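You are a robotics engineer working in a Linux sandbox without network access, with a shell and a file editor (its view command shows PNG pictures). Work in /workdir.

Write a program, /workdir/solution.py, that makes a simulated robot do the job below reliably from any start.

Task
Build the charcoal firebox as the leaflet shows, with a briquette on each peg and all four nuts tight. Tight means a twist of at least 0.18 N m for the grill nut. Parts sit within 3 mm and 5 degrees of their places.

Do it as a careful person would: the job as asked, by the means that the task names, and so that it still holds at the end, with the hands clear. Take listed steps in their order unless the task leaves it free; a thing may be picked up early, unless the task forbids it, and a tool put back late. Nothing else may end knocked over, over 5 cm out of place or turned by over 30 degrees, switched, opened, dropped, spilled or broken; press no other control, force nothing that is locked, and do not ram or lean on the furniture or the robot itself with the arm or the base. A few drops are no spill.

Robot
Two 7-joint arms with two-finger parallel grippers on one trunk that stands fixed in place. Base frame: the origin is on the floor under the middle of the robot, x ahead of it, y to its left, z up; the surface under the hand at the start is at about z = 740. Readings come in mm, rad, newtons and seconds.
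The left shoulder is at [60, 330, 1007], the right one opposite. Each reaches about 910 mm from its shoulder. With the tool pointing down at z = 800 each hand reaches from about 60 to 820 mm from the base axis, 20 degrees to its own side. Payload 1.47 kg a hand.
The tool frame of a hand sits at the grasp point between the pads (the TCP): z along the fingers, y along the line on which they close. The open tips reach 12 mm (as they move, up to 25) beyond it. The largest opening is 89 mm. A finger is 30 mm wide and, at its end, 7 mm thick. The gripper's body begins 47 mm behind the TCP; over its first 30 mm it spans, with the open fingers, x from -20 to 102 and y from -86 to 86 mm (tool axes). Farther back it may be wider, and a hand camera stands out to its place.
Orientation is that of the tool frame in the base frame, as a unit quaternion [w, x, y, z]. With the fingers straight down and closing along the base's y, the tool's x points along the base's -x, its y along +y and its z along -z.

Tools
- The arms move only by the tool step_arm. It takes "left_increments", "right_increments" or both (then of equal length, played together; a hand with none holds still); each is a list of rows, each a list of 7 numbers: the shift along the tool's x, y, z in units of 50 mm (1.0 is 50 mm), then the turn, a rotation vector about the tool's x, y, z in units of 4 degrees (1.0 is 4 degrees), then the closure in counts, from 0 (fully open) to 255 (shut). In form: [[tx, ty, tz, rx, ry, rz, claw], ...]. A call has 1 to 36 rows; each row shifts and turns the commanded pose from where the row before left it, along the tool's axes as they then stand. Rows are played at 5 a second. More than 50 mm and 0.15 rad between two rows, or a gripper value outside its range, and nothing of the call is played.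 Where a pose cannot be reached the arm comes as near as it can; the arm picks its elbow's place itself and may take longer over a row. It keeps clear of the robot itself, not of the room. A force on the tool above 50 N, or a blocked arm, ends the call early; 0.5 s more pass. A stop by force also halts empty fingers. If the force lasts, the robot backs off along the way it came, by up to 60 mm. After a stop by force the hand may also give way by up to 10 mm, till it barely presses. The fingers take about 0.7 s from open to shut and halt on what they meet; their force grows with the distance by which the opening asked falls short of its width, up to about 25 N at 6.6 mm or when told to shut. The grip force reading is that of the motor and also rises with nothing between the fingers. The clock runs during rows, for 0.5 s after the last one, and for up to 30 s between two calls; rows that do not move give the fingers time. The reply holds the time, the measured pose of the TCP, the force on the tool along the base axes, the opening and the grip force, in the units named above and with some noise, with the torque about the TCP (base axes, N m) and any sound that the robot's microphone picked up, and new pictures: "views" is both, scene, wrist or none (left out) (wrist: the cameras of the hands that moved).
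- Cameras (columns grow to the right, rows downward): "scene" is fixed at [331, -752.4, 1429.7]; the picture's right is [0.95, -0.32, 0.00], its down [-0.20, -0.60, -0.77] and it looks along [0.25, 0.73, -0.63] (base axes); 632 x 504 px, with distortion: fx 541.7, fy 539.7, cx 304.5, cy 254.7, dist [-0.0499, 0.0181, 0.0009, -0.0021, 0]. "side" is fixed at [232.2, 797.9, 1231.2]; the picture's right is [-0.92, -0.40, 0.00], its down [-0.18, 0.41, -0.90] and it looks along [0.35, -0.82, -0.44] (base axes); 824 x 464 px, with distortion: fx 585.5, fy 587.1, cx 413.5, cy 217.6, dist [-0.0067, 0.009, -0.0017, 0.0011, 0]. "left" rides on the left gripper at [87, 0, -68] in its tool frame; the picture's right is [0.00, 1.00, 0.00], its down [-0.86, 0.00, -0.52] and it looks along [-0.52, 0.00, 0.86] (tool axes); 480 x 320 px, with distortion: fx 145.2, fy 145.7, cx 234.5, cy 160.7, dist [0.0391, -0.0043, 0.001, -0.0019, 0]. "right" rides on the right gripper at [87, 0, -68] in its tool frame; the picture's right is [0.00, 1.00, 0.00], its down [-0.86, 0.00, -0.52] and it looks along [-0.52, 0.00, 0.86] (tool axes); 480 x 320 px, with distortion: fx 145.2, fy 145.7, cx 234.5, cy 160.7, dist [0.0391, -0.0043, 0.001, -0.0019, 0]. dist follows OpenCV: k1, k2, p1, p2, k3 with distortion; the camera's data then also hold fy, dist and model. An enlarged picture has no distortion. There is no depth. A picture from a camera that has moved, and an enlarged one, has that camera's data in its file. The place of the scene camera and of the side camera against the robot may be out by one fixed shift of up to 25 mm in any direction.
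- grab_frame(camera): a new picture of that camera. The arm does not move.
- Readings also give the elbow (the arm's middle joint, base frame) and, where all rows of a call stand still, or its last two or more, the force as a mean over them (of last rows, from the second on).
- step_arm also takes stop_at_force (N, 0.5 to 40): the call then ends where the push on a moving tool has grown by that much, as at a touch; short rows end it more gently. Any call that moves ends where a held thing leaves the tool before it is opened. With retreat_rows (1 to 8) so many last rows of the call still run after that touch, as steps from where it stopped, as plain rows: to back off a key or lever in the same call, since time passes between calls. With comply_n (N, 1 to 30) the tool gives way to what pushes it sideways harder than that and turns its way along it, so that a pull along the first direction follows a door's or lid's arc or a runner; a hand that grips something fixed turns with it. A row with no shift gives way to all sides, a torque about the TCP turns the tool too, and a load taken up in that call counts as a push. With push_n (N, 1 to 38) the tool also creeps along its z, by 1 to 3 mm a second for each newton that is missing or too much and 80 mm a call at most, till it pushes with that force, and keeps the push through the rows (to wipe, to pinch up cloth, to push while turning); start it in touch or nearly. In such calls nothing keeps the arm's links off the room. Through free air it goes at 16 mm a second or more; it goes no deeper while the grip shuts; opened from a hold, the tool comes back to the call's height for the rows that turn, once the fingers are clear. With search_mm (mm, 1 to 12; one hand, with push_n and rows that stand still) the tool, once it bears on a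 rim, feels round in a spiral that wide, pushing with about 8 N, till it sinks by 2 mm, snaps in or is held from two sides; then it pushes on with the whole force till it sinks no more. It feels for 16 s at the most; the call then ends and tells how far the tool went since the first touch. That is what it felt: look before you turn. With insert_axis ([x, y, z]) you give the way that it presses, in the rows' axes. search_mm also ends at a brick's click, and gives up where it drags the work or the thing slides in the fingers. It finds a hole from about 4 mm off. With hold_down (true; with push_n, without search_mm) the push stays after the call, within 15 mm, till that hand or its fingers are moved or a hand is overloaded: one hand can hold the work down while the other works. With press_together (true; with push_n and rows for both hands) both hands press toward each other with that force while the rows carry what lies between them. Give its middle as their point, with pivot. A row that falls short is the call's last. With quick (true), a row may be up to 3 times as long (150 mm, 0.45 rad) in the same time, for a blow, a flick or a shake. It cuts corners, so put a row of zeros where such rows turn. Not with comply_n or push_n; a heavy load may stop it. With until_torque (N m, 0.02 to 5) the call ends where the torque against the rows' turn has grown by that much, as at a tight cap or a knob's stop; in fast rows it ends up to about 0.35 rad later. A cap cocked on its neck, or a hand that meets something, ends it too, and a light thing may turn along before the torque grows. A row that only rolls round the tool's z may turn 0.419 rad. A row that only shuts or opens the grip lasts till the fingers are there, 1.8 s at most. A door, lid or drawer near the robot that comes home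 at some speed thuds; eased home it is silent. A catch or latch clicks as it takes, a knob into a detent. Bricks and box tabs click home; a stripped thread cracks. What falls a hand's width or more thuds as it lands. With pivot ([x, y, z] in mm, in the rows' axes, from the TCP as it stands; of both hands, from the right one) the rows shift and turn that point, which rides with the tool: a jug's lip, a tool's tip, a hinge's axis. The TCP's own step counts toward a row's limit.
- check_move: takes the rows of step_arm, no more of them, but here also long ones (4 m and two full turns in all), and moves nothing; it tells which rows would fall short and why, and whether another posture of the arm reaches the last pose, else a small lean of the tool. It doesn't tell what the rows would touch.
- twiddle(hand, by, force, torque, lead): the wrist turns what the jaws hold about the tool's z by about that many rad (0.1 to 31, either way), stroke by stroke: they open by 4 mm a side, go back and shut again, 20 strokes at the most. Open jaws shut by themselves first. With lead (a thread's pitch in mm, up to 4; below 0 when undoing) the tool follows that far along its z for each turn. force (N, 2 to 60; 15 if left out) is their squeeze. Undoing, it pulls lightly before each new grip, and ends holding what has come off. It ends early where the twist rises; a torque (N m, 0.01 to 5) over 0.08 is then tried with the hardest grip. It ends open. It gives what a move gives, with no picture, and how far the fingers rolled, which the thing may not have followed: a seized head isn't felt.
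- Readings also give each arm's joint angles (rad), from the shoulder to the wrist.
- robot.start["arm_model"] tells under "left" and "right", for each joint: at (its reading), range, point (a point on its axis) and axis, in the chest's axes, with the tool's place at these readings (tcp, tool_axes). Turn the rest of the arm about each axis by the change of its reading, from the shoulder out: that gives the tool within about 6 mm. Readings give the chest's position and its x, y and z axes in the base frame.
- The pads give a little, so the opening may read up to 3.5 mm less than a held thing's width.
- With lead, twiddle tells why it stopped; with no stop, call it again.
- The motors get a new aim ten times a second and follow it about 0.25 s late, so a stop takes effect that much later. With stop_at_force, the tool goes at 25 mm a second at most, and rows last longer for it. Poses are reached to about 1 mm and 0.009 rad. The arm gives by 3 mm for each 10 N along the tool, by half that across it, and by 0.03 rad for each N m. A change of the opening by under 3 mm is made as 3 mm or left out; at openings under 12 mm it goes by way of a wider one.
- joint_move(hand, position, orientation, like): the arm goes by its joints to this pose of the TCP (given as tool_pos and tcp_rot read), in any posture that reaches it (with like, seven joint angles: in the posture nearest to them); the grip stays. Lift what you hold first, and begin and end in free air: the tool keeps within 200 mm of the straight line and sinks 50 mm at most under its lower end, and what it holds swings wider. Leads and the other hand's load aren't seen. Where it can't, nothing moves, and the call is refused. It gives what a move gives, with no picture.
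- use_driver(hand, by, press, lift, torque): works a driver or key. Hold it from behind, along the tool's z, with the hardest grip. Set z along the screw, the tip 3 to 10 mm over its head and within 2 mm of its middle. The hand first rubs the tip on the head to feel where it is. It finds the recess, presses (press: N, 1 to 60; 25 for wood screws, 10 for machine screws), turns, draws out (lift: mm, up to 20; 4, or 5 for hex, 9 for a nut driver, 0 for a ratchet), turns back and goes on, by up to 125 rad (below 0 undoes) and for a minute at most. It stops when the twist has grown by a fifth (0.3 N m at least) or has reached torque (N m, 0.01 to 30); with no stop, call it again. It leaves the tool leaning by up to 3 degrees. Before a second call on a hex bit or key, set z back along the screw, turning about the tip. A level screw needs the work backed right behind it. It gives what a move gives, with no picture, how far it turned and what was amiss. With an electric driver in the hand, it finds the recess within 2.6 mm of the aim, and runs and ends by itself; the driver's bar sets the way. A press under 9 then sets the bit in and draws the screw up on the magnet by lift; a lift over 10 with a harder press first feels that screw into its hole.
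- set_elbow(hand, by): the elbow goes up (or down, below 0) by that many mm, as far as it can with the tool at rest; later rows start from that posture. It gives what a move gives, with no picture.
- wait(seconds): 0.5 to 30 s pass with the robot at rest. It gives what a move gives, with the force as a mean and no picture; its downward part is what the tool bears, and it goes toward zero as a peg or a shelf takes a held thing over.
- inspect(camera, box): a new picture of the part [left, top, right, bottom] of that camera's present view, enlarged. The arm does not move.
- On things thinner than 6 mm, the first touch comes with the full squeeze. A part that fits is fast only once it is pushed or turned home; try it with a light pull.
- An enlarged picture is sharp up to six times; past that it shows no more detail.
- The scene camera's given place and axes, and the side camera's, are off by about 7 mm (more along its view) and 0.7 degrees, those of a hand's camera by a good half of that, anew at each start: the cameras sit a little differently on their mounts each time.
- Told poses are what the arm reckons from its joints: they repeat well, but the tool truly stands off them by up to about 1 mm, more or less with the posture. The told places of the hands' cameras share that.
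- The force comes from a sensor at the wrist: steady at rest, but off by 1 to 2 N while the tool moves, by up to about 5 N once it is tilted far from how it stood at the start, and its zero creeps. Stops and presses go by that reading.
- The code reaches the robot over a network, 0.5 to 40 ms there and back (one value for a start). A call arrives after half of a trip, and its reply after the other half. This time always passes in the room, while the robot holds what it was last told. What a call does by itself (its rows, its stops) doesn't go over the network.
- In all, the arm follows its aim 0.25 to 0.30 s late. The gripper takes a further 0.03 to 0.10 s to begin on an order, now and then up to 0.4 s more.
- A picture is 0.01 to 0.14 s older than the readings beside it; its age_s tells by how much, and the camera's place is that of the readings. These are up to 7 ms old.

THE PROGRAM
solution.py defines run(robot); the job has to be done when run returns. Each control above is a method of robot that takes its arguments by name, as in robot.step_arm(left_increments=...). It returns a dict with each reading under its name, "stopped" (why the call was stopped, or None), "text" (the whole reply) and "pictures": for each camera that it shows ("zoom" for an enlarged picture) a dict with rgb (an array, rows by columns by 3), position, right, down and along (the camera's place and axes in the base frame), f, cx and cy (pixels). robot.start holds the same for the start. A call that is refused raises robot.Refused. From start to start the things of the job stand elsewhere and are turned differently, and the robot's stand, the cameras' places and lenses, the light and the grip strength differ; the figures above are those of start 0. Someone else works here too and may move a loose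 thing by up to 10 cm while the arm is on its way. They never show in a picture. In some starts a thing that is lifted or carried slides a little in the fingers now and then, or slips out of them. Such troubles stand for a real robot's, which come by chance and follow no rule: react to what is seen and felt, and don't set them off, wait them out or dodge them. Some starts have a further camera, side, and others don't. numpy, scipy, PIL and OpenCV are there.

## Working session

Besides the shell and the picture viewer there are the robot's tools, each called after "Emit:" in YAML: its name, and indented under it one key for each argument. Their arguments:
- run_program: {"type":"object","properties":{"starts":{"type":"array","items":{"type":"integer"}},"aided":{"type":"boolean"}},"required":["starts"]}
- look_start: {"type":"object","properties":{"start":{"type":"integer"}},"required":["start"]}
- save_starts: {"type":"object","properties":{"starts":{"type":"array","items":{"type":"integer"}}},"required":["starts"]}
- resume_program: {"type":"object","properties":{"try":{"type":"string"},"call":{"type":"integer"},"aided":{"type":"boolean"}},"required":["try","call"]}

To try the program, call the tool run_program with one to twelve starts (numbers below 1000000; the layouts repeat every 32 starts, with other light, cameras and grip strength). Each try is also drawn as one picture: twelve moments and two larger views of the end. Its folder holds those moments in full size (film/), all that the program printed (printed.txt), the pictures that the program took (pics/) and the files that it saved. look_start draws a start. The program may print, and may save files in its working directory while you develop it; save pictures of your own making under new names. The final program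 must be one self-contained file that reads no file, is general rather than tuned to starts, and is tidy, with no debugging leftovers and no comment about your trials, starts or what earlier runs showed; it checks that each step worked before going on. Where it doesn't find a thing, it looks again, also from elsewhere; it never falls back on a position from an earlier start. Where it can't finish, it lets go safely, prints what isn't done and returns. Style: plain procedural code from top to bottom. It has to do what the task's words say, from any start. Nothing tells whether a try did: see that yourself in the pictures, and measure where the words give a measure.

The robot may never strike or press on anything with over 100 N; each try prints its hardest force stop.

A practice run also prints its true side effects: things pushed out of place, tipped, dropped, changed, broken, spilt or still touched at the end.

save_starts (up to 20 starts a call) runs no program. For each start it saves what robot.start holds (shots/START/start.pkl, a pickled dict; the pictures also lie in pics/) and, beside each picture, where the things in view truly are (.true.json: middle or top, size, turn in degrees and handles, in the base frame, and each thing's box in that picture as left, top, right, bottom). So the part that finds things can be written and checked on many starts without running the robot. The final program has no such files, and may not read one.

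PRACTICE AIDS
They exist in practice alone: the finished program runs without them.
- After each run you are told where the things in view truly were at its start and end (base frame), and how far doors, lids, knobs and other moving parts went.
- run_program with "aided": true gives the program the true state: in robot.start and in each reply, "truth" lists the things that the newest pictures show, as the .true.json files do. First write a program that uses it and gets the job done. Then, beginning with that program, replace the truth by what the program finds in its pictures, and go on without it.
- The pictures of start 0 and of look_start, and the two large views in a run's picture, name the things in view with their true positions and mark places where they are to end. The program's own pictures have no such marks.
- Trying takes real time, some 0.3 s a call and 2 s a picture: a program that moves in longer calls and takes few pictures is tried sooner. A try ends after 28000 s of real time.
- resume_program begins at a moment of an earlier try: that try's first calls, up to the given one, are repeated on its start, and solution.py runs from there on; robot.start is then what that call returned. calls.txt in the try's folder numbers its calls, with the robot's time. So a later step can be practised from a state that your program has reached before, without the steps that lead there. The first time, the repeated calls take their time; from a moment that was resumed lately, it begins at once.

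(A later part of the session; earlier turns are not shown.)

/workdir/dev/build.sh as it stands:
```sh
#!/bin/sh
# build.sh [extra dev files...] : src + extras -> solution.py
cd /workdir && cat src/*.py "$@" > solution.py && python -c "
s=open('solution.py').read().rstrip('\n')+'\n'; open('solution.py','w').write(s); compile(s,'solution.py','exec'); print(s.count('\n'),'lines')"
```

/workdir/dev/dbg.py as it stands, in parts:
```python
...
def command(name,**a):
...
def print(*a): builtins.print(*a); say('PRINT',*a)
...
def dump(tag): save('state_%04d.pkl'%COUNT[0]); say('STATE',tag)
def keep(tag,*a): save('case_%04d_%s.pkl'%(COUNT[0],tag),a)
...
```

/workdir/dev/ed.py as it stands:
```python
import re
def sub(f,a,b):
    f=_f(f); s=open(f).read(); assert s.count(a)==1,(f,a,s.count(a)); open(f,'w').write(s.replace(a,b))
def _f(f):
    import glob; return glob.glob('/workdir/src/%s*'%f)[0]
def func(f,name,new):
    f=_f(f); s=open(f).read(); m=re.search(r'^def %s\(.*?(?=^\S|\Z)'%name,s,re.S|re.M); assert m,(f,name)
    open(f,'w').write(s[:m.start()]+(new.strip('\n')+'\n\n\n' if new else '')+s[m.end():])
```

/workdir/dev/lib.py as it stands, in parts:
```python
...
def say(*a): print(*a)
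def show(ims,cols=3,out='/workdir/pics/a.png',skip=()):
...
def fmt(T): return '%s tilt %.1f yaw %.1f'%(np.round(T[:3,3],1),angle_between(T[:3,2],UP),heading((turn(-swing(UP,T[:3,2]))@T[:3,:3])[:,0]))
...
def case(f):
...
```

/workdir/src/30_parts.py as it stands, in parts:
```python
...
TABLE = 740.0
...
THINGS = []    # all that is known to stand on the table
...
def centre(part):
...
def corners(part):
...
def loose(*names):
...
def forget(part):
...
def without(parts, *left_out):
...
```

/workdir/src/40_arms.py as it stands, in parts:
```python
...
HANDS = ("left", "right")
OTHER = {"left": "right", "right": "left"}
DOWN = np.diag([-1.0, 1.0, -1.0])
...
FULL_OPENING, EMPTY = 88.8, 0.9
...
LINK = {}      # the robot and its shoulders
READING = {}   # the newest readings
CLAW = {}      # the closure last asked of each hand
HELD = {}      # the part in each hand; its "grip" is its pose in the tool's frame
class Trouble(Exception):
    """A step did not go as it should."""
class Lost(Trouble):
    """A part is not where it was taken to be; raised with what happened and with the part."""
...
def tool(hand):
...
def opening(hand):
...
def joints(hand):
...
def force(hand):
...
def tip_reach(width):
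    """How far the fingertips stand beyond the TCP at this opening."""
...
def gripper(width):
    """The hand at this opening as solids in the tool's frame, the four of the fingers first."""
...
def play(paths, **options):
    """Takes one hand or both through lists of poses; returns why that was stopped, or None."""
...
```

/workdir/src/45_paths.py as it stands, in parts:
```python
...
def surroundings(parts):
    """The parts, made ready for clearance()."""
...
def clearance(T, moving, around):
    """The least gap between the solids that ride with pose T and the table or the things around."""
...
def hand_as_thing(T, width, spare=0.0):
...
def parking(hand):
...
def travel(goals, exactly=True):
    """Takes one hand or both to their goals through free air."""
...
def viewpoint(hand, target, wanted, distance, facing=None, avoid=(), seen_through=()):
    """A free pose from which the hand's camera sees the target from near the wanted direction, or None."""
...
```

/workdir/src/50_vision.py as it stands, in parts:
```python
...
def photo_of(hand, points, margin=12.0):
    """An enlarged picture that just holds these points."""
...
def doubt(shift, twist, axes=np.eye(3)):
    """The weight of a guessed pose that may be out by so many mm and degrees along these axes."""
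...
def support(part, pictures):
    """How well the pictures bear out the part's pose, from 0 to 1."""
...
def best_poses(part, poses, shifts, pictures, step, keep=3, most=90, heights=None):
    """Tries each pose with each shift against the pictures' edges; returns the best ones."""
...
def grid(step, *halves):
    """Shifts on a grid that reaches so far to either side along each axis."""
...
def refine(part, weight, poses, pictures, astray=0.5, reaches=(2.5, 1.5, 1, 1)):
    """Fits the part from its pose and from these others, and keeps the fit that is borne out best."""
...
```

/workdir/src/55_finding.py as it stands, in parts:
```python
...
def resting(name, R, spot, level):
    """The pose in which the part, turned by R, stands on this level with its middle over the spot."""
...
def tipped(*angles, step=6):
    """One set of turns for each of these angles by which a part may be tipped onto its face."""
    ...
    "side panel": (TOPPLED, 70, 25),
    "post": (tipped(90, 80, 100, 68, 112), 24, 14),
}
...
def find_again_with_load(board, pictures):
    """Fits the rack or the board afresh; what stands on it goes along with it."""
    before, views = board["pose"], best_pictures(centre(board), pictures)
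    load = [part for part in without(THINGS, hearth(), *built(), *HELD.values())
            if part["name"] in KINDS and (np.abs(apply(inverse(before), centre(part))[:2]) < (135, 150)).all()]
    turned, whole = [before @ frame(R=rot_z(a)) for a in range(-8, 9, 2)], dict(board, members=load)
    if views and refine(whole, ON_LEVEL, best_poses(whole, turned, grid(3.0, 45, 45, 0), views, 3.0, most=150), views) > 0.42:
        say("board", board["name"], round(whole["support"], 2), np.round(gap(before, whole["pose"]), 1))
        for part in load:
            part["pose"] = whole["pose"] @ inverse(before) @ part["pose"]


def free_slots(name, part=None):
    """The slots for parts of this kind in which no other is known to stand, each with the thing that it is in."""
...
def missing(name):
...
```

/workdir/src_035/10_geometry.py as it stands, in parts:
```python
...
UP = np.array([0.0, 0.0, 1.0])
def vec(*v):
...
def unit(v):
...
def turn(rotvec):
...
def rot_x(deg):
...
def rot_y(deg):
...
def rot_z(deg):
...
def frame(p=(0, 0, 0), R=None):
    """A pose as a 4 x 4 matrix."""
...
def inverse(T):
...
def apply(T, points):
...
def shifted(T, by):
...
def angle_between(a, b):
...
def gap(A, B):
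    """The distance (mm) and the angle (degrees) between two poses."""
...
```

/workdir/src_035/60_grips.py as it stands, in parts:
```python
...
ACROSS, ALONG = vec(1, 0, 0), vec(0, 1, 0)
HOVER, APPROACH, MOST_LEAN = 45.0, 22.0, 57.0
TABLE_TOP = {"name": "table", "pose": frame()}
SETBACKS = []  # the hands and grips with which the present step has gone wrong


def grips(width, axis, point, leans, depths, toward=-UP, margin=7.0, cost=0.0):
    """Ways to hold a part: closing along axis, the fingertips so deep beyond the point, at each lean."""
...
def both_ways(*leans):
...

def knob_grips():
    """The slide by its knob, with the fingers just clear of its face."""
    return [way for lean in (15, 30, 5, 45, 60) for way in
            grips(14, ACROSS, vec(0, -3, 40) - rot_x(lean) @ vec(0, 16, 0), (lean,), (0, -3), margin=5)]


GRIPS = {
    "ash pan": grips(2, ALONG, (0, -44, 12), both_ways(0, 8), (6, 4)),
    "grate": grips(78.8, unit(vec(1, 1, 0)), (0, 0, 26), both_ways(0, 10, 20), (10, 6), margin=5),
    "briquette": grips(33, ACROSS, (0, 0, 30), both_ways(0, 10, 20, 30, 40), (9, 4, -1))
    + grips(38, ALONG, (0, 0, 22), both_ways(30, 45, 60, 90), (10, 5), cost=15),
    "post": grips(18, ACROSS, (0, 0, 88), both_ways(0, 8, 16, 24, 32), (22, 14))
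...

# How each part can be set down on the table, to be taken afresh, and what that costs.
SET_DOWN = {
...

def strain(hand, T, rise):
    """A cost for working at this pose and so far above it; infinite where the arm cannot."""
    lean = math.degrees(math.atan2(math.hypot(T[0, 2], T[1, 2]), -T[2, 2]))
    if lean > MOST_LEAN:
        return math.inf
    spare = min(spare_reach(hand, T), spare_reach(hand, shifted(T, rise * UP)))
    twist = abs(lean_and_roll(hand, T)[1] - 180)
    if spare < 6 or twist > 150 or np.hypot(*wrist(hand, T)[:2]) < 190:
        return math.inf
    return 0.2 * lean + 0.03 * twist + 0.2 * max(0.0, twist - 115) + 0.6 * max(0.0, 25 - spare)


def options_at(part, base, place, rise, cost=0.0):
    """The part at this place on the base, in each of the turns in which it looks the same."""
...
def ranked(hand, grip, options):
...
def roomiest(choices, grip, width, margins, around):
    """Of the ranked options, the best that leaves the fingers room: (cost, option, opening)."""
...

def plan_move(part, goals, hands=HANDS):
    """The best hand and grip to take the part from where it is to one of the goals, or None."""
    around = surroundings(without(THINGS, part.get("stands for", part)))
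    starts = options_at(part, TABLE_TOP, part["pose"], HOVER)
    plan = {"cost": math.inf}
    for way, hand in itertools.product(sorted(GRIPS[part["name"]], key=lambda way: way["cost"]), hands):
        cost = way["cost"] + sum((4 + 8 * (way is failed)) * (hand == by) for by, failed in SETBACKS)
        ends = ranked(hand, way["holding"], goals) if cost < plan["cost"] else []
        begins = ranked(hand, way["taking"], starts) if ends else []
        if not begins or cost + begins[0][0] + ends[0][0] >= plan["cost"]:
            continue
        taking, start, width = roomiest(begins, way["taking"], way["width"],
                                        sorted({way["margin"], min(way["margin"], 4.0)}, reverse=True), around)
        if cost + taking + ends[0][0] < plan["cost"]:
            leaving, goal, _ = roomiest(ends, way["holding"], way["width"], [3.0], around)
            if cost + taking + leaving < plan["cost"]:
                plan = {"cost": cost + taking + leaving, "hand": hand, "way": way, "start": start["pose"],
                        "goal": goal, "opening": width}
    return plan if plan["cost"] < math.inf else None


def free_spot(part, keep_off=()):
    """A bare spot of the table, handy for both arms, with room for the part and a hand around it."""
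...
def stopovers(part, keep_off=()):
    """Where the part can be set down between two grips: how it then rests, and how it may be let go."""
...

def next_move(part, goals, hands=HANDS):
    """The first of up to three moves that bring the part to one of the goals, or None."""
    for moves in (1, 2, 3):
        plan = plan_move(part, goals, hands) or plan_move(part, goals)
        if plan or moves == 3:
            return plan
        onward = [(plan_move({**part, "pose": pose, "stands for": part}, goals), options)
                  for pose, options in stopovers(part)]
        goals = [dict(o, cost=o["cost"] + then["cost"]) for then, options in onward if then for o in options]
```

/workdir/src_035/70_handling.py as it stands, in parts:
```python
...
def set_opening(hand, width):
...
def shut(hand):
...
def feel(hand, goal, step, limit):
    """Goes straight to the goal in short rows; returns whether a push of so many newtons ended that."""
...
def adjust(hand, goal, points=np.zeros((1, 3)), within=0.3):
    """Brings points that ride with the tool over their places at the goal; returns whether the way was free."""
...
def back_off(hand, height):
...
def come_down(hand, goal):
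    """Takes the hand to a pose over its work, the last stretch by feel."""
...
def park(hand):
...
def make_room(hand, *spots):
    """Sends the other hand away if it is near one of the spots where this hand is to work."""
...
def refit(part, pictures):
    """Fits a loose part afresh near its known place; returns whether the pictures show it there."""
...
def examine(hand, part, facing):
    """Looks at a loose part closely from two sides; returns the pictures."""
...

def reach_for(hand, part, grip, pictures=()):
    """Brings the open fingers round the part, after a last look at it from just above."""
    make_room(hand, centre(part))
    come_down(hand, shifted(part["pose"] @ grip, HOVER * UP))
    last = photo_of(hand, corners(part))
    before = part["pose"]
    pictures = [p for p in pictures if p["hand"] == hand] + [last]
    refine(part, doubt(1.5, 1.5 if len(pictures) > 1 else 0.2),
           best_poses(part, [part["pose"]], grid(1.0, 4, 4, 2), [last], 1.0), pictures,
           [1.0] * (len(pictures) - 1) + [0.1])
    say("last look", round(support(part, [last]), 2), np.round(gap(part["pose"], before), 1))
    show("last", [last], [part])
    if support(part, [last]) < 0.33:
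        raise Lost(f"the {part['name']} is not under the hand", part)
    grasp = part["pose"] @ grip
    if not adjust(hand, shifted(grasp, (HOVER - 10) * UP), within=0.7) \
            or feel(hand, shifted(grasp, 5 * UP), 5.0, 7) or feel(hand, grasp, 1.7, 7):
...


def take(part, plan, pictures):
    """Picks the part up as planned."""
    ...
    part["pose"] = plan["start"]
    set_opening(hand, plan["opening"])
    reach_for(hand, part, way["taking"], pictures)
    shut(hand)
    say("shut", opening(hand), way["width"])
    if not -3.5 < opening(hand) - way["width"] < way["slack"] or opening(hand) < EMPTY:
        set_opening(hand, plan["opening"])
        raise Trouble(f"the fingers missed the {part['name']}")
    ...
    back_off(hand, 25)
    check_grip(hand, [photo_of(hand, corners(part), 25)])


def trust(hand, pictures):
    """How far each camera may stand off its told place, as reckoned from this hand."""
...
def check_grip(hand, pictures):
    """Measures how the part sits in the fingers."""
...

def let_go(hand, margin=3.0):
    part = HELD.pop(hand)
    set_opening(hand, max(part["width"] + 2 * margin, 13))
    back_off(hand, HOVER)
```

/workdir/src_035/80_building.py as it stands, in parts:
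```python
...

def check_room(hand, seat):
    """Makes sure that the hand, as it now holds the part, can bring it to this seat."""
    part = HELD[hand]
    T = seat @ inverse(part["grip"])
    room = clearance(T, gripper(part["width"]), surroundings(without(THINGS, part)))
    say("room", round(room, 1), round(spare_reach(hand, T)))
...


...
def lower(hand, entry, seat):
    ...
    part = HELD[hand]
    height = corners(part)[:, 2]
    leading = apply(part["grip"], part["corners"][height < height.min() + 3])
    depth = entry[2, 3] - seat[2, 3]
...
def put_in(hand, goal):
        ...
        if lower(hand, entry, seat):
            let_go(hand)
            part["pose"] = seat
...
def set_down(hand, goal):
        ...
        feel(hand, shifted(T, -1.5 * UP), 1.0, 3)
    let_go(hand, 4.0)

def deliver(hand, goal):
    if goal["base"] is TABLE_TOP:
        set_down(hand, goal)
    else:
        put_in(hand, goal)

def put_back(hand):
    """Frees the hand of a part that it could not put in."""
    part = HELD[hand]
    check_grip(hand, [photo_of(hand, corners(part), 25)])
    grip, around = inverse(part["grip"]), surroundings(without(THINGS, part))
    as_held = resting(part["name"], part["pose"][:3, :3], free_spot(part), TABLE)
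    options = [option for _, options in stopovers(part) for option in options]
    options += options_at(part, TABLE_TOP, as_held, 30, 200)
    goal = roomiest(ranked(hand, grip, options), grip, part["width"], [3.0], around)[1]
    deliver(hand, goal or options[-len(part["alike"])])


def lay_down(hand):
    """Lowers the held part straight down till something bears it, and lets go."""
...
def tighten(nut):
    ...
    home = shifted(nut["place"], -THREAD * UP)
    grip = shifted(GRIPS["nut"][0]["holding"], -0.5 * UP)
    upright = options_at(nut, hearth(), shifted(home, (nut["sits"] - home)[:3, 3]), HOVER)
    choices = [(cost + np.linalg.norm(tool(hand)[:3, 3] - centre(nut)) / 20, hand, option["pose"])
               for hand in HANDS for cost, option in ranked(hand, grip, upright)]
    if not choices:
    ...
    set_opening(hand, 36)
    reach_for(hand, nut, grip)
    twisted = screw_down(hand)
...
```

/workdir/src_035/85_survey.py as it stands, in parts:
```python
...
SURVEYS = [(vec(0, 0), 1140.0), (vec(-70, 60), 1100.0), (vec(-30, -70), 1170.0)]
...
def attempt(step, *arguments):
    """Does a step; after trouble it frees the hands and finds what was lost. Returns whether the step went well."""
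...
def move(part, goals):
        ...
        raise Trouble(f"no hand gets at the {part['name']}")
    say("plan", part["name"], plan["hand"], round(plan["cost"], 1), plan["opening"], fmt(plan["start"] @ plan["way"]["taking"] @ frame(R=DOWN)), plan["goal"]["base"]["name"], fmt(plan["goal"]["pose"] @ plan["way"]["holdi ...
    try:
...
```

```bash
cd /workdir; cat > /tmp/p3.py <<'E'
import sys; sys.path.insert(0,'dev')
from ed import *
sub('55','views) > 0.42:','views) > 0.48:')
sub('55','tipped(90, 80, 100, 68, 112)','tipped(90, 78, 66, 54, 42, 30)')
# --- grips
sub('60','''TABLE_TOP = {"name": "table", "pose": frame()}
''','''TABLE_TOP = {"name": "table", "pose": frame()}
AIR = {"name": "air"}
''')
sub('60','''def knob_grips():''','''def rim_grips(outwards, skews):
    """Ways to pinch a panel by its faces at these edges, with the tool askew by each of these angles."""
    ways = []
    for out, share, lean, skew in itertools.product(outwards, (0, 1, -1), both_ways(0, 25, 50), skews):
        along, half = np.cross(out, ALONG), vec(55.5, 0, 44)
        point = vec(0, 0, 44) + out * half + share * along * (half - 22)
        deepest = 10 * math.cos(math.radians(lean)) + 16 * abs(math.sin(math.radians(lean)))
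        hinge, spread = frame(point - out * deepest / 2), deepest * abs(math.sin(math.radians(skew)))
        swung = hinge @ frame(R=turn(math.radians(skew) * along)) @ inverse(hinge)
        ways += [dict(way, taking=swung @ way["holding"], slack=2.5 + spread, lengthwise=True) for way in
                 grips(2, ALONG, point, (lean,), (10,), -out, 5 + spread / 2, 2 * abs(share) + abs(skew) / 2)]
    return ways


def span_grips():
    """Ways to pinch a panel that lies flat between its top and bottom edges, or by its rails."""
    ways = [dict(way, lengthwise=True) for face, x in itertools.product((1, -1), (0, 20, -20, 36, -36)) for way in
            grips(88, UP, (x, face, 44), both_ways(0, 8, 16), (0,), -face * ALONG, 0.4, 30 + abs(abs(x) - 20) / 4)]
    return ways, grips(72, ACROSS, (0, -3, 30), both_ways(0, 8, 16), (0,), ALONG, 6, 15)


def knob_grips():''')
sub('60','''# How each part can be set down on the table''','''# How a panel can be lifted once it has fallen, and how the other hand can then take it over.
SKEWS = both_ways(0, 15, 30, 45)
RESCUES = {"side panel": rim_grips((UP, ACROSS, -ACROSS, -UP), SKEWS) + span_grips()[0],
           "front panel": rim_grips((UP, ACROSS, -ACROSS), SKEWS) + sum(span_grips(), [])}
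TAKEOVERS = rim_grips((UP, ACROSS, -ACROSS), (0,))

# How each part can be set down on the table''')
sub('60','''def strain(hand, T, rise):''','''def strain(hand, T, rise, most_lean=MOST_LEAN):''')
sub('60','''    if lean > MOST_LEAN:''','''    if lean > most_lean:''')
sub('60','''def plan_move(part, goals, hands=HANDS):''','''def setback(hand, way):
    return sum((4 + 8 * (way is failed)) * (hand == by) for by, failed in SETBACKS)


def plan_move(part, goals, hands=HANDS):''')
sub('60','''way["cost"] + sum((4 + 8 * (way is failed)) * (hand == by) for by, failed in SETBACKS)''','''way["cost"] + setback(hand, way)''')
sub('60','''def next_move(part, goals, hands=HANDS):
    """The first of up to three moves that bring the part to one of the goals, or None."""
''','''def ways_back(part):
    return [option for _, options in stopovers(part) for option in options]


def drawn_back(T, distance):
    return T @ frame((0, 0, -distance))


def plan_rescue(part, hands):
    """The best hand and grip to lift a fallen panel, or None."""
    around, slots, choices = surroundings(without(THINGS, part)), ways_back(part), []
    for way, hand in itertools.product(RESCUES[part["name"]], hands):
        T = part["pose"] @ way["taking"]
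        cost = way["cost"] + setback(hand, way) + max(strain(hand, T, HOVER), strain(hand, drawn_back(T, HOVER), 20))
        if cost < math.inf:
            choices.append((cost + 15 * (not ranked(hand, way["holding"], slots)), hand, way, T))
    plan = {"cost": math.inf}
    for cost, hand, way, T in sorted(choices, key=lambda choice: choice[0]):
        wide = min(max(way["width"] + 2 * way["margin"], 13), FULL_OPENING)
        if cost < plan["cost"] and clearance(T, gripper(wide), around) > 0.5:
            room = min(clearance(drawn_back(T, back), gripper(wide), around) for back in (0, 15, 30, HOVER))
            total = cost + 5 * max(0.0, 3.5 - room)
            if room > 0.5 and total < plan["cost"]:
                plan = {"cost": total, "hand": hand, "way": way, "start": part["pose"], "goal": {"base": AIR},
                        "opening": wide}
    return plan if plan["cost"] < math.inf else None


def plan_meeting(giver, goals):
    """Where the giver's panel can pass to the other hand, so that this can bring it to one of the goals.

    Returns the giver's pose, the other hand's grip and its goal.
    """
    part, taker, choices = HELD[giver], OTHER[giver], []
    given, around = inverse(part["grip"]), surroundings(without(THINGS, part))
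    for way in TAKEOVERS:
        ends = ranked(taker, way["holding"], goals)
        axes = [given[:3, 2], way["holding"][:3, 2]][::1 if giver == "left" else -1]
        for pitch, yaw in itertools.product((0, -25, 25), (0, -30, 30)) if ends and angle_between(*axes) > 50 else ():
            inward = [rot_z(yaw) @ rot_y(pitch) @ vec(0, side, -1) for side in (-1, 1)]
            R = Rotation.align_vectors(inward, axes)[0].as_matrix()
            pose = frame(MEETING - R @ part["middle"], R)
            cost = way["cost"] + ends[0][0] + abs(pitch) / 5 + abs(yaw) / 5 \\
                + strain(giver, pose @ given, 0, 80) + strain(taker, pose @ way["holding"], 0, 80)
            choices.append((cost, pose, way, ends))
    for cost, pose, way, ends in sorted(choices, key=lambda choice: choice[0]):
        giving = surroundings([hand_as_thing(pose @ given, min(part["width"] + 12, FULL_OPENING))])
        if cost < math.inf and all(clearance(drawn_back(pose @ way["holding"], back), gripper(20), giving) > 8
                                   for back in (0, 25, 50)):
            goal = roomiest(ends, way["holding"], way["width"], [3.0], around)[1]
            if goal:
                return pose @ given, way["holding"], goal
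    raise Trouble(f"the {part['name']} cannot pass from hand to hand")


def next_move(part, goals, hands=HANDS):
    """The first of up to three moves that bring the part to one of the goals, or None."""
    if part["name"] in RESCUES and part["pose"][2, 2] < 0.99:
        return plan_rescue(part, hands) or plan_rescue(part, HANDS)
''')
sub('60','''AIR = {"name": "air"}
''','''AIR = {"name": "air"}
MEETING = vec(400, 0, 980)
''')
# --- handling
func('70','reach_for','''
def straddle(hand, grasp):
    """Brings fingers that open barely wider than a flat part round it: one goes down and draws it along, then the other."""
    finger = frame((0, FULL_OPENING / 2, tip_reach(FULL_OPENING)))

    def tipped_at(tip, outside, depth, tilt):
        return tip @ frame((0, outside, depth), rot_x(tilt)) @ inverse(finger)

    tip = grasp @ finger
    if not adjust(hand, tipped_at(tip, 4, -10, 6), within=0.7):
        return False
    on_ground = feel(hand, tipped_at(tip, 4, 6, 6), 1.0, 3)
    tip = tip @ frame((0, 0, (inverse(tip) @ tool(hand) @ finger)[2, 3]))
    sweep = [tipped_at(tip, 4 - k, 0, min(6, 12 - k)) for k in range(1, 13)]
    return not play({hand: sweep}, **({"push_n": 4.0} if on_ground else {}))


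def reach_for(hand, part, way, pictures=()):
    """Brings the open fingers round the part, after a last look at it from just above."""
    make_room(hand, centre(part))
    grasp = part["pose"] @ way["taking"]
    across = (part["pose"] @ way["holding"])[:3, 1]
    out = -grasp[:3, 2] if "lengthwise" in way else unit(UP - across * across[2])
    come_down(hand, shifted(grasp, HOVER * out))
    last = photo_of(hand, corners(part))
    before = part["pose"]
    pictures = [p for p in pictures if p["hand"] == hand] + [last]
    refine(part, doubt(1.5, 1.5 if len(pictures) > 1 else 0.2),
           best_poses(part, [part["pose"]], grid(1.0, 4, 4, 2), [last], 1.0), pictures,
           [1.0] * (len(pictures) - 1) + [0.1])
    say("last look", round(support(part, [last]), 2), np.round(gap(part["pose"], before), 1))
    show("last", [last], [part])
    if support(part, [last]) < 0.33:
        raise Lost(f"the {part['name']} is not under the hand", part)
    grasp = part["pose"] @ way["taking"]
    if way["margin"] < 1:
        arrived = straddle(hand, grasp)
    else:
        arrived = adjust(hand, shifted(grasp, (HOVER - 10) * out), within=0.7) \\
            and not feel(hand, shifted(grasp, 5 * out), 5.0, 7) and not feel(hand, grasp, 1.7, 7)
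    if not arrived:
        feel(hand, shifted(tool(hand), 25 * out), 5.0, 15)
        raise Trouble(f"the fingers met something on their way down to the {part['name']}")
''')
sub('70','''    reach_for(hand, part, way["taking"], pictures)
''','''    reach_for(hand, part, way, pictures)
''')
sub('70','''        set_opening(hand, plan["opening"])
        raise Trouble(f"the fingers missed the {part['name']}")
    swing_back = (part["pose"] @ (np.eye(4) - way["taking"] @ inverse(way["holding"])))[:3, 3] * (1, 1, 0)
''','''        set_opening(hand, plan["opening"])
        feel(hand, drawn_back(tool(hand), 25 * ("lengthwise" in way)), 5.0, 15)
        raise Trouble(f"the fingers missed the {part['name']}")
    swing_back = (part["pose"] @ (np.eye(4) - way["taking"] @ inverse(way["holding"])))[:3, 3] * (1, 1, 0)
    swing_back *= "lengthwise" not in way
''')
sub('70','''    check_grip(hand, [photo_of(hand, corners(part), 25)])


def trust''','''    glance(hand)


def trust''')
sub('70','''def let_go(hand, margin=3.0):
    part = HELD.pop(hand)
    set_opening(hand, max(part["width"] + 2 * margin, 13))
    back_off(hand, HOVER)
''','''def glance(hand):
    """Measures the grip by the hand's own camera, unless that sees a panel edge-on."""
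    if "panel" not in HELD[hand]["name"] or HELD[hand]["width"] > 10:
        check_grip(hand, [photo_of(hand, corners(HELD[hand]), 25)])


def let_go(hand):
    part = HELD.pop(hand)
    set_opening(hand, max(part["width"] + (3.4 if part["name"] == "grill" else 6.5), 13))
    back_off(hand, HOVER)


def hand_over(giver, goals):
    """Passes a panel to the other hand, in a grip that suits one of the goals; returns that goal."""
    part, taker = HELD[giver], OTHER[giver]
    park(taker)
    travel({giver: plan_meeting(giver, goals)[0]})
    face = max((part["pose"][:3, 1], -part["pose"][:3, 1]), key=lambda normal: normal @ (-1, 0, 2))
    travel({taker: viewpoint(taker, centre(part), face, 260, seen_through=[part])} , exactly=False)
    check_grip(giver, [photo_of(hand, corners(part), 30) for hand in HANDS])
    park(taker)
    meeting, holding, goal = plan_meeting(giver, goals)
    travel({giver: meeting})
    set_opening(taker, 20)
    grasp = part["pose"] @ holding
    travel({taker: drawn_back(grasp, 70)})
    say("meeting", fmt(meeting @ frame(R=DOWN)), fmt(grasp @ frame(R=DOWN)), joints(giver), joints(taker))
    if not feel(taker, drawn_back(grasp, 25), 5.0, 6) and adjust(taker, drawn_back(grasp, 25), within=1.0) \\
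            and not feel(taker, grasp, 3.0, 5):
        shut(taker)
        say("taken", opening(taker), force(taker), force(giver))
    if EMPTY < opening(taker) < 5:
        part.update(grip=inverse(holding), width=2)
        HELD[taker] = HELD.pop(giver)
    free = giver if taker in HELD else taker
    set_opening(free, min(opening(free) + 12, FULL_OPENING))
    feel(free, drawn_back(tool(free), 70), 5.0, 12)
    park(free)
    if taker not in HELD:
        raise Trouble(f"the {taker} hand missed the {part['name']}")
    return goal
''')
sub('70','''    travel({taker: viewpoint(taker, centre(part), face, 260, seen_through=[part])} , exactly=False)
''','''    pose = viewpoint(taker, centre(part), face, 260, seen_through=[part])
    travel({taker: parking(taker) if pose is None else pose}, exactly=False)
''')
# --- building
sub('80','''            check_room(hand, seat)
            entry =''','''            check_room(hand, seat)
            hover = shifted(seat, rise * UP) @ stand_off
            if max(gap(part["pose"], hover)) > 2.5:
                feel(hand, hover @ inverse(part["grip"]), 5.0, 7)
            entry =''')
sub('80','''    height = corners(part)[:, 2]
''','''    height = apply(entry, part["corners"])[:, 2]
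''')
sub('80','''    check_grip(hand, [photo_of(hand, corners(part), 25)])
    T = goal["pose"]''','''    glance(hand)
    T = goal["pose"]''')
sub('80','let_go(hand, 4.0)','let_go(hand)')
sub('80','''    if goal["base"] is TABLE_TOP:
        set_down(hand, goal)
''','''    if goal["base"] is AIR:
        put_back(hand)
    elif goal["base"] is TABLE_TOP:
        set_down(hand, goal)
''')
func('80','put_back','''
def put_back(hand):
    """Frees the hand of a part that it cannot put in as it holds it."""
    part = HELD[hand]
    glance(hand)
    grip, around = inverse(part["grip"]), surroundings(without(THINGS, part))
    as_held = options_at(part, TABLE_TOP, resting(part["name"], part["pose"][:3, :3], free_spot(part), TABLE), 30, 200)
    options = ways_back(part) + ([] if part["name"] in RESCUES else as_held)
    goal = roomiest(ranked(hand, grip, options), grip, part["width"], [3.0], around)[1]
    if goal is None and part["name"] in RESCUES:
        hand, goal = OTHER[hand], hand_over(hand, options)
    deliver(hand, goal or as_held[0])
''')
sub('80','''    grip = shifted(GRIPS["nut"][0]["holding"], -0.5 * UP)
''','''    way = grips(25.5, ACROSS, (0, 0, 9), (0,), (5.5,))[0]
''')
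sub('80','ranked(hand, grip, upright)','ranked(hand, way["holding"], upright)')
sub('80','reach_for(hand, nut, grip)','reach_for(hand, nut, way)')
sub('85','''fmt(plan["goal"]["pose"] @ plan["way"]["holding"] @ frame(R=DOWN)))''','''fmt(plan["goal"].get("pose", part["pose"]) @ plan["way"]["holding"] @ frame(R=DOWN)))''')
E
python /tmp/p3.py; cat > dev/e12.py <<'E'
from lib import *
part,pics=case('035_start112/case_0506_refit.pkl')
t=time.time(); print(refit(part,pics),time.time()-t, len(RESCUES['side panel']),len(TAKEOVERS))
print([(p['name'],np.round(centre(p))) for p in loose('side panel','front panel')], np.round(corners(part)[:6]))
t=time.time(); plan=plan_rescue(part,HANDS); print(time.time()-t)
def tell(plan):
    if plan:
        w=plan['way']; print(plan['cost'],plan['hand'],plan['opening'],w['width'],fmt(plan['start']@w['taking']@frame(R=DOWN)),w['holding'][:3,2:].T,gap(w['holding'],w['taking']))
    else: print(None)
tell(plan)
for p in loose('front panel'): forget(p)
tell(plan_rescue(part,HANDS))
for spot in ((400,0),(700,-200),(820,100)):
  for R in (rot_x(90),rot_z(70)@rot_x(-90)):
    part['pose']=resting(part['name'],R,vec(*spot),TABLE); plan=plan_rescue(part,HANDS); tell(plan)
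    if plan:
        h=plan['hand']; part.update(grip=inverse(plan['way']['holding']),width=plan['way']['width']); HELD[h]=part
        t=time.time(); m,hold,goal=plan_meeting(h,ways_back(part)); print('   meet',round(time.time()-t,1),fmt(m@frame(R=DOWN)),fmt(m@part['grip']@hold@frame(R=DOWN)),hold[:3,2:].T); HELD.clear()
E
cd dev; python e12.py
```

```text
there side panel 0.74 0.42
refit side panel [np.float64(0.52), np.float64(0.46), np.float64(0.51), np.float64(0.51), np.float64(0.51), np.float64(0.51), np.float64(0.74)] [ 0.8 -0.   0. ] [710.5 184.3 757.3] tilt 77.3 yaw -100.5
True 0.4828758239746094 940 90
[('front panel', array([621., 255., 792.])), ('side panel', array([668., 186., 767.]))] [[715. 237. 766.]
 [707. 131. 751.]
 [705. 129. 751.]
 [621. 133. 770.]
 [629. 243. 785.]
 [713. 239. 766.]]
0.07180905342102051
28.67477969959411 left 17.0 2 [612.8 153.9 784. ] tilt 47.7 yaw 82.3 [[  0.     0.    -1.  ]
 [ 33.5    0.   102.42]] (np.float64(10.049980502250753), 29.999999999999993)
28.67477969959411 left 17.0 2 [612.8 153.9 784. ] tilt 47.7 yaw 82.3 [[  0.     0.    -1.  ]
 [ 33.5    0.   102.42]] (np.float64(10.049980502250753), 29.999999999999993)
58.68139202204252 right 88.8 88 [380.    0.  754.4] tilt 0.0 yaw 0.0 [[  0.    -1.     0.  ]
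 [-20.    13.43  44.  ]] (np.float64(0.0), 0.0)
   meet 0.1 [420.   -9.5 989.5] tilt 45.0 yaw 180.0 [ 366.5   41.3 1021.3] tilt 45.0 yaw 180.0 [[  0.     0.    -1.  ]
 [ 33.5    0.   102.42]]
51.642654070894 right 88.8 88 [393.2 -18.8 754.4] tilt 0.0 yaw -110.0 [[  0.     1.     0.  ]
 [-20.   -13.43  44.  ]] (np.float64(0.0), 0.0)
   meet 0.1 [380.   -9.5 989.5] tilt 45.0 yaw 180.0 [ 433.5   41.3 1021.3] tilt 45.0 yaw 180.0 [[  0.     0.    -1.  ]
 [ 33.5    0.   102.42]]
None
None
None
None
```

```bash
cd /workdir; cat > dev/t21.py <<'E'

import random
def in_slot(p): return p['pose'][2,2]>0.99 and any(gap(b['pose']@s,p['pose'])[0]<6 for b,s in free_slots(p['name'],p))
def drop_test(mode,rng):
    SETBACKS.clear()
    cands=[p for p in loose('side panel','front panel') if in_slot(p) and centre(p)[0]<790]
    part=rng.choice(cands); name=part['name']; goals=ways_back(part)
    plan=plan_move(part,goals); hand=plan['hand']
    pics=examine(hand,part,plan['start']@plan['way']['taking']); plan=plan_move(part,goals,[hand]); take(part,plan,pics)
    if mode=='table':
        spot=free_spot(part)+(rng.uniform(-20,60),rng.uniform(-30,30),0); park(OTHER[hand])
        T=tool(hand); travel({hand:frame((spot[0],spot[1],T[2,3]),rot_z(rng.uniform(-40,40))@rot_x(rng.uniform(-8,8))@T[:3,:3])})
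    elif mode=='above': travel({hand:shifted(tool(hand),vec(rng.uniform(-4,4),rng.uniform(-4,4),rng.uniform(-15,40)))})
    else: travel({hand:shifted(tool(hand),vec(rng.uniform(-60,20),rng.uniform(-50,50),rng.uniform(70,100)))})
    set_opening(hand,30); command('wait',seconds=1.0); HELD.pop(hand); forget(part); say('DROP',mode,name,np.round(centre(part)))
    attempt(rise); attempt(find_again,part)
    for tries in range(7):
        bad=[p for p in loose('side panel','front panel') if not in_slot(p)]
        gone=[n for n in ('side panel','front panel') if missing(n)>0]
        if not bad and not gone: print('RESCUED',mode,name,tries); return True
        dump('rescue')
        if bad: attempt(move,bad[0],ways_back(bad[0]))
        else: attempt(look_everywhere,gone[0])
    print('FAILED',mode,name); return False
def run(robot):
    chest = vec(*robot.start["chest position"]); robot.start.setdefault('pictures',{})
    LINK.update(robot=robot, left=chest + (60, 330, 0), right=chest + (60, -330, 0), lenses=robot.start["pictures"])
    READING.update(robot.start); CLAW.update(left=0.0, right=0.0)
    rng=random.Random(int(sum(robot.start['left_tool_pos'])*10))
    try:
        any(attempt(take_stock,*m) for m in SURVEYS)
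        for mode in MODES:
            if not drop_test(mode,rng): break
    except Exception:
        say(traceback.format_exc()); keep('crash'); builtins.print(traceback.format_exc()[-400:])
E
echo "RESUME,LAST=None,99; MODES=['table','above']" > dev/cfg.py && dev/build.sh dev/dbg.py dev/cfg.py dev/t21.py
```

```text
2441 lines
```

Emit:
run_program:
  starts: [96,97,98,99]

```text
start 96: the program ran to its end; ended at 287 s after 155 calls; force stops 0; side effects: none; picture: runs/038_start96/film.png
truly, at the start (base frame, mm): cast iron hearth middle [638.0, 14.0, 755.0], turned 178.0 degrees; corner post middle [580.0, 155.0, 810.0], turned -90.0 degrees; corner post middle [642.0, 155.0, 810.0], turned -90.0 degrees; corner post middle [704.0, 155.0, 810.0], turned -90.0 degrees; corner post middle [766.0, 155.0, 810.0], turned -90.0 degrees; side panel middle [672.0, 305.0, 792.0], turned -90.0 degrees; side panel middle [720.0, 305.0, 792.0], turned -90.0 degrees; side panel middle [767.0, 305.0, 792.0], turned -90.0 degrees; front panel middle [621.0, 305.0, 792.0], turned -90.0 degrees; draft slide middle [417.0, 290.0, 744.0], turned 28.0 degrees; ash pan middle [501.0, -136.0, 756.0], turned -84.0 degrees; fire grate middle [539.0, -289.0, 766.0], turned -94.0 degrees; hex briquette middle [483.0, -385.0, 768.0], turned 53.0 degrees; hex briquette middle [590.0, -388.0, 768.0], turned -94.0 degrees; hex briquette middle [735.0, -402.0, 768.0], turned 142.0 degrees; hex briquette middle [629.0, -326.0, 768.0], turned 108.0 degrees
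truly, at the end (base frame, mm): cast iron hearth middle [638.0, 14.0, 755.0], turned 178.0 degrees; corner post middle [580.0, 155.0, 810.0], turned -90.0 degrees; corner post middle [642.0, 155.0, 810.0], turned -90.0 degrees; corner post middle [704.0, 155.0, 810.0], turned -90.0 degrees; corner post middle [766.0, 155.0, 810.0], turned -90.0 degrees; side panel middle [672.0, 305.0, 792.0], turned -90.0 degrees; side panel middle [720.0, 305.0, 792.0], turned -90.0 degrees; side panel middle [331.0, 105.0, 741.0], turned -88.0 degrees; front panel middle [621.0, 305.0, 792.0], turned -90.0 degrees; draft slide middle [417.0, 290.0, 744.0], turned 28.0 degrees; ash pan middle [501.0, -136.0, 756.0], turned -84.0 degrees; fire grate middle [539.0, -289.0, 766.0], turned -94.0 degrees; hex briquette middle [483.0, -385.0, 768.0], turned 53.0 degrees; hex briquette middle [590.0, -388.0, 768.0], turned -94.0 degrees; hex briquette middle [735.0, -402.0, 768.0], turned 142.0 degrees; hex briquette middle [629.0, -326.0, 768.0], turned 108.0 degrees
Trying again, as the fingers missed the side panel.
Looking again, as the side panel is not where it was.
Trying again, as the fingers missed the side panel.
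Trying again, as the fingers missed the side panel.
Looking again, as the side panel is not where it was.
Trying again, as the fingers missed the side panel.
Looking again, as the side panel is not where it was.
FAILED table side panel

start 97: the program ran to its end; ended at 299 s after 170 calls; force stops 0; side effects: none; picture: runs/038_start97/film.png
truly, at the start (base frame, mm): cast iron hearth middle [592.0, 101.0, 755.0], turned -100.0 degrees; corner post middle [580.0, 255.0, 810.0], turned -90.0 degrees; corner post middle [642.0, 255.0, 810.0], turned -90.0 degrees; corner post middle [704.0, 255.0, 810.0], turned -90.0 degrees; corner post middle [766.0, 255.0, 810.0], turned -90.0 degrees; side panel middle [672.0, 405.0, 792.0], turned -90.0 degrees; side panel middle [720.0, 405.0, 792.0], turned -90.0 degrees; side panel middle [768.0, 405.0, 792.0], turned -90.0 degrees; front panel middle [621.0, 405.0, 792.0], turned -90.0 degrees; draft slide middle [505.0, 329.0, 752.0], turned 28.0 degrees; ash pan middle [521.0, -54.0, 756.0], turned -90.0 degrees; fire grate middle [521.0, -175.0, 766.0], turned -90.0 degrees; hex briquette middle [555.0, -327.0, 760.0], turned 151.0 degrees; hex briquette middle [714.0, -326.0, 760.0], turned 37.0 degrees; hex briquette middle [783.0, -186.0, 764.0], turned -7.0 degrees; hex briquette middle [803.0, -302.0, 760.0], turned 116.0 degrees
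truly, at the end (base frame, mm): cast iron hearth middle [592.0, 101.0, 755.0], turned -100.0 degrees; corner post middle [580.0, 255.0, 810.0], turned -90.0 degrees; corner post middle [642.0, 255.0, 810.0], turned -90.0 degrees; corner post middle [704.0, 255.0, 810.0], turned -90.0 degrees; corner post middle [766.0, 255.0, 810.0], turned -90.0 degrees; side panel middle [672.0, 405.0, 792.0], turned -90.0 degrees; side panel middle [742.0, 405.0, 800.0], turned -90.0 degrees; side panel middle [769.0, 405.0, 792.0], turned -90.0 degrees; front panel middle [621.0, 405.0, 792.0], turned -90.0 degrees; draft slide middle [505.0, 329.0, 752.0], turned 28.0 degrees; ash pan middle [521.0, -54.0, 756.0], turned -90.0 degrees; fire grate middle [521.0, -175.0, 766.0], turned -90.0 degrees; hex briquette middle [555.0, -327.0, 760.0], turned 151.0 degrees; hex briquette middle [714.0, -326.0, 760.0], turned 37.0 degrees; hex briquette middle [783.0, -186.0, 764.0], turned -7.0 degrees; hex briquette middle [803.0, -302.0, 760.0], turned 116.0 degrees
Trying again, as the front panel cannot pass from hand to hand.
Trying again, as the front panel cannot pass from hand to hand.
Trying again, as the front panel cannot pass from hand to hand.
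Trying again, as the front panel cannot pass from hand to hand.
RESCUED table front panel 2
RESCUED above side panel 0

start 98: the program ran to its end; ended at 320 s after 163 calls; force stops 0; side effects: none; picture: runs/038_start98/film.png
truly, at the start (base frame, mm): cast iron hearth middle [646.0, 56.0, 755.0], turned 93.0 degrees; corner post middle [582.0, 211.0, 810.0], turned -88.0 degrees; corner post middle [644.0, 213.0, 810.0], turned -88.0 degrees; corner post middle [706.0, 215.0, 810.0], turned -88.0 degrees; corner post middle [768.0, 217.0, 810.0], turned -88.0 degrees; side panel middle [669.0, 364.0, 792.0], turned -88.0 degrees; side panel middle [717.0, 366.0, 792.0], turned -88.0 degrees; side panel middle [765.0, 367.0, 792.0], turned -88.0 degrees; front panel middle [618.0, 362.0, 792.0], turned -88.0 degrees; draft slide middle [604.0, 473.0, 747.0], turned -147.0 degrees; ash pan middle [476.0, -81.0, 756.0], turned -39.0 degrees; fire grate middle [532.0, -224.0, 766.0], turned -88.0 degrees; hex briquette middle [610.0, -315.0, 768.0], turned 24.0 degrees; hex briquette middle [649.0, -243.0, 768.0], turned 81.0 degrees; hex briquette middle [529.0, -303.0, 768.0], turned -97.0 degrees; hex briquette middle [765.0, -296.0, 768.0], turned -177.0 degrees
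truly, at the end (base frame, mm): cast iron hearth middle [646.0, 56.0, 755.0], turned 93.0 degrees; corner post middle [583.0, 211.0, 810.0], turned -88.0 degrees; corner post middle [645.0, 213.0, 810.0], turned -88.0 degrees; corner post middle [707.0, 215.0, 810.0], turned -88.0 degrees; corner post middle [769.0, 217.0, 810.0], turned -88.0 degrees; side panel middle [318.0, 45.0, 741.0], turned -101.0 degrees; side panel middle [719.0, 366.0, 792.0], turned -88.0 degrees; side panel middle [767.0, 367.0, 792.0], turned -88.0 degrees; front panel middle [619.0, 362.0, 792.0], turned -88.0 degrees; draft slide middle [604.0, 473.0, 747.0], turned -147.0 degrees; ash pan middle [476.0, -81.0, 756.0], turned -39.0 degrees; fire grate middle [532.0, -224.0, 766.0], turned -88.0 degrees; hex briquette middle [610.0, -315.0, 768.0], turned 24.0 degrees; hex briquette middle [649.0, -243.0, 768.0], turned 81.0 degrees; hex briquette middle [529.0, -303.0, 768.0], turned -97.0 degrees; hex briquette middle [765.0, -296.0, 768.0], turned -177.0 degrees
Trying again, as the fingers missed the side panel.
Looking again, as the side panel is not where it was.
Trying again, as the fingers missed the side panel.
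Trying again, as the fingers missed the side panel.
Looking again, as the side panel is not where it was.
Trying again, as the fingers missed the side panel.
Trying again, as the fingers missed the side panel.
FAILED table side panel

start 99: the program ran to its end; ended at 313 s after 156 calls; force stops 0; side effects: none; picture: runs/038_start99/film.png
truly, at the start (base frame, mm): cast iron hearth middle [626.0, 120.0, 755.0], turned -83.0 degrees; corner post middle [580.0, 255.0, 810.0], turned -90.0 degrees; corner post middle [642.0, 255.0, 810.0], turned -90.0 degrees; corner post middle [704.0, 255.0, 810.0], turned -90.0 degrees; corner post middle [766.0, 255.0, 810.0], turned -90.0 degrees; side panel middle [671.0, 405.0, 792.0], turned -90.0 degrees; side panel middle [719.0, 405.0, 792.0], turned -90.0 degrees; side panel middle [767.0, 405.0, 792.0], turned -90.0 degrees; front panel middle [621.0, 405.0, 792.0], turned -90.0 degrees; draft slide middle [540.0, 350.0, 752.0], turned -65.0 degrees; ash pan middle [520.0, -41.0, 756.0], turned 173.0 degrees; fire grate middle [476.0, -178.0, 763.0], turned 150.0 degrees; hex briquette middle [576.0, -200.0, 768.0], turned 89.0 degrees; hex briquette middle [653.0, -238.0, 768.0], turned 34.0 degrees; hex briquette middle [699.0, -310.0, 764.0], turned 178.0 degrees; hex briquette middle [735.0, -211.0, 768.0], turned -67.0 degrees
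truly, at the end (base frame, mm): cast iron hearth middle [626.0, 120.0, 755.0], turned -83.0 degrees; corner post middle [580.0, 255.0, 810.0], turned -90.0 degrees; corner post middle [642.0, 255.0, 810.0], turned -90.0 degrees; corner post middle [704.0, 255.0, 810.0], turned -90.0 degrees; corner post middle [766.0, 255.0, 810.0], turned -90.0 degrees; side panel middle [671.0, 405.0, 792.0], turned -90.0 degrees; side panel middle [314.0, -14.0, 741.0], turned -121.0 degrees; side panel middle [767.0, 405.0, 792.0], turned -90.0 degrees; front panel middle [621.0, 405.0, 792.0], turned -90.0 degrees; draft slide middle [540.0, 350.0, 752.0], turned -65.0 degrees; ash pan middle [520.0, -41.0, 756.0], turned 173.0 degrees; fire grate middle [476.0, -178.0, 763.0], turned 150.0 degrees; hex briquette middle [576.0, -200.0, 768.0], turned 89.0 degrees; hex briquette middle [653.0, -238.0, 768.0], turned 34.0 degrees; hex briquette middle [699.0, -310.0, 764.0], turned 178.0 degrees; hex briquette middle [735.0, -211.0, 768.0], turned -67.0 degrees
Trying again, as the fingers missed the side panel.
Looking again, as the side panel is not where it was.
Trying again, as the fingers missed the side panel.
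Looking again, as the side panel is not where it was.
Trying again, as the fingers missed the side panel.
Trying again, as the fingers missed the side panel.
Trying again, as the fingers missed the side panel.
FAILED table side panel
```

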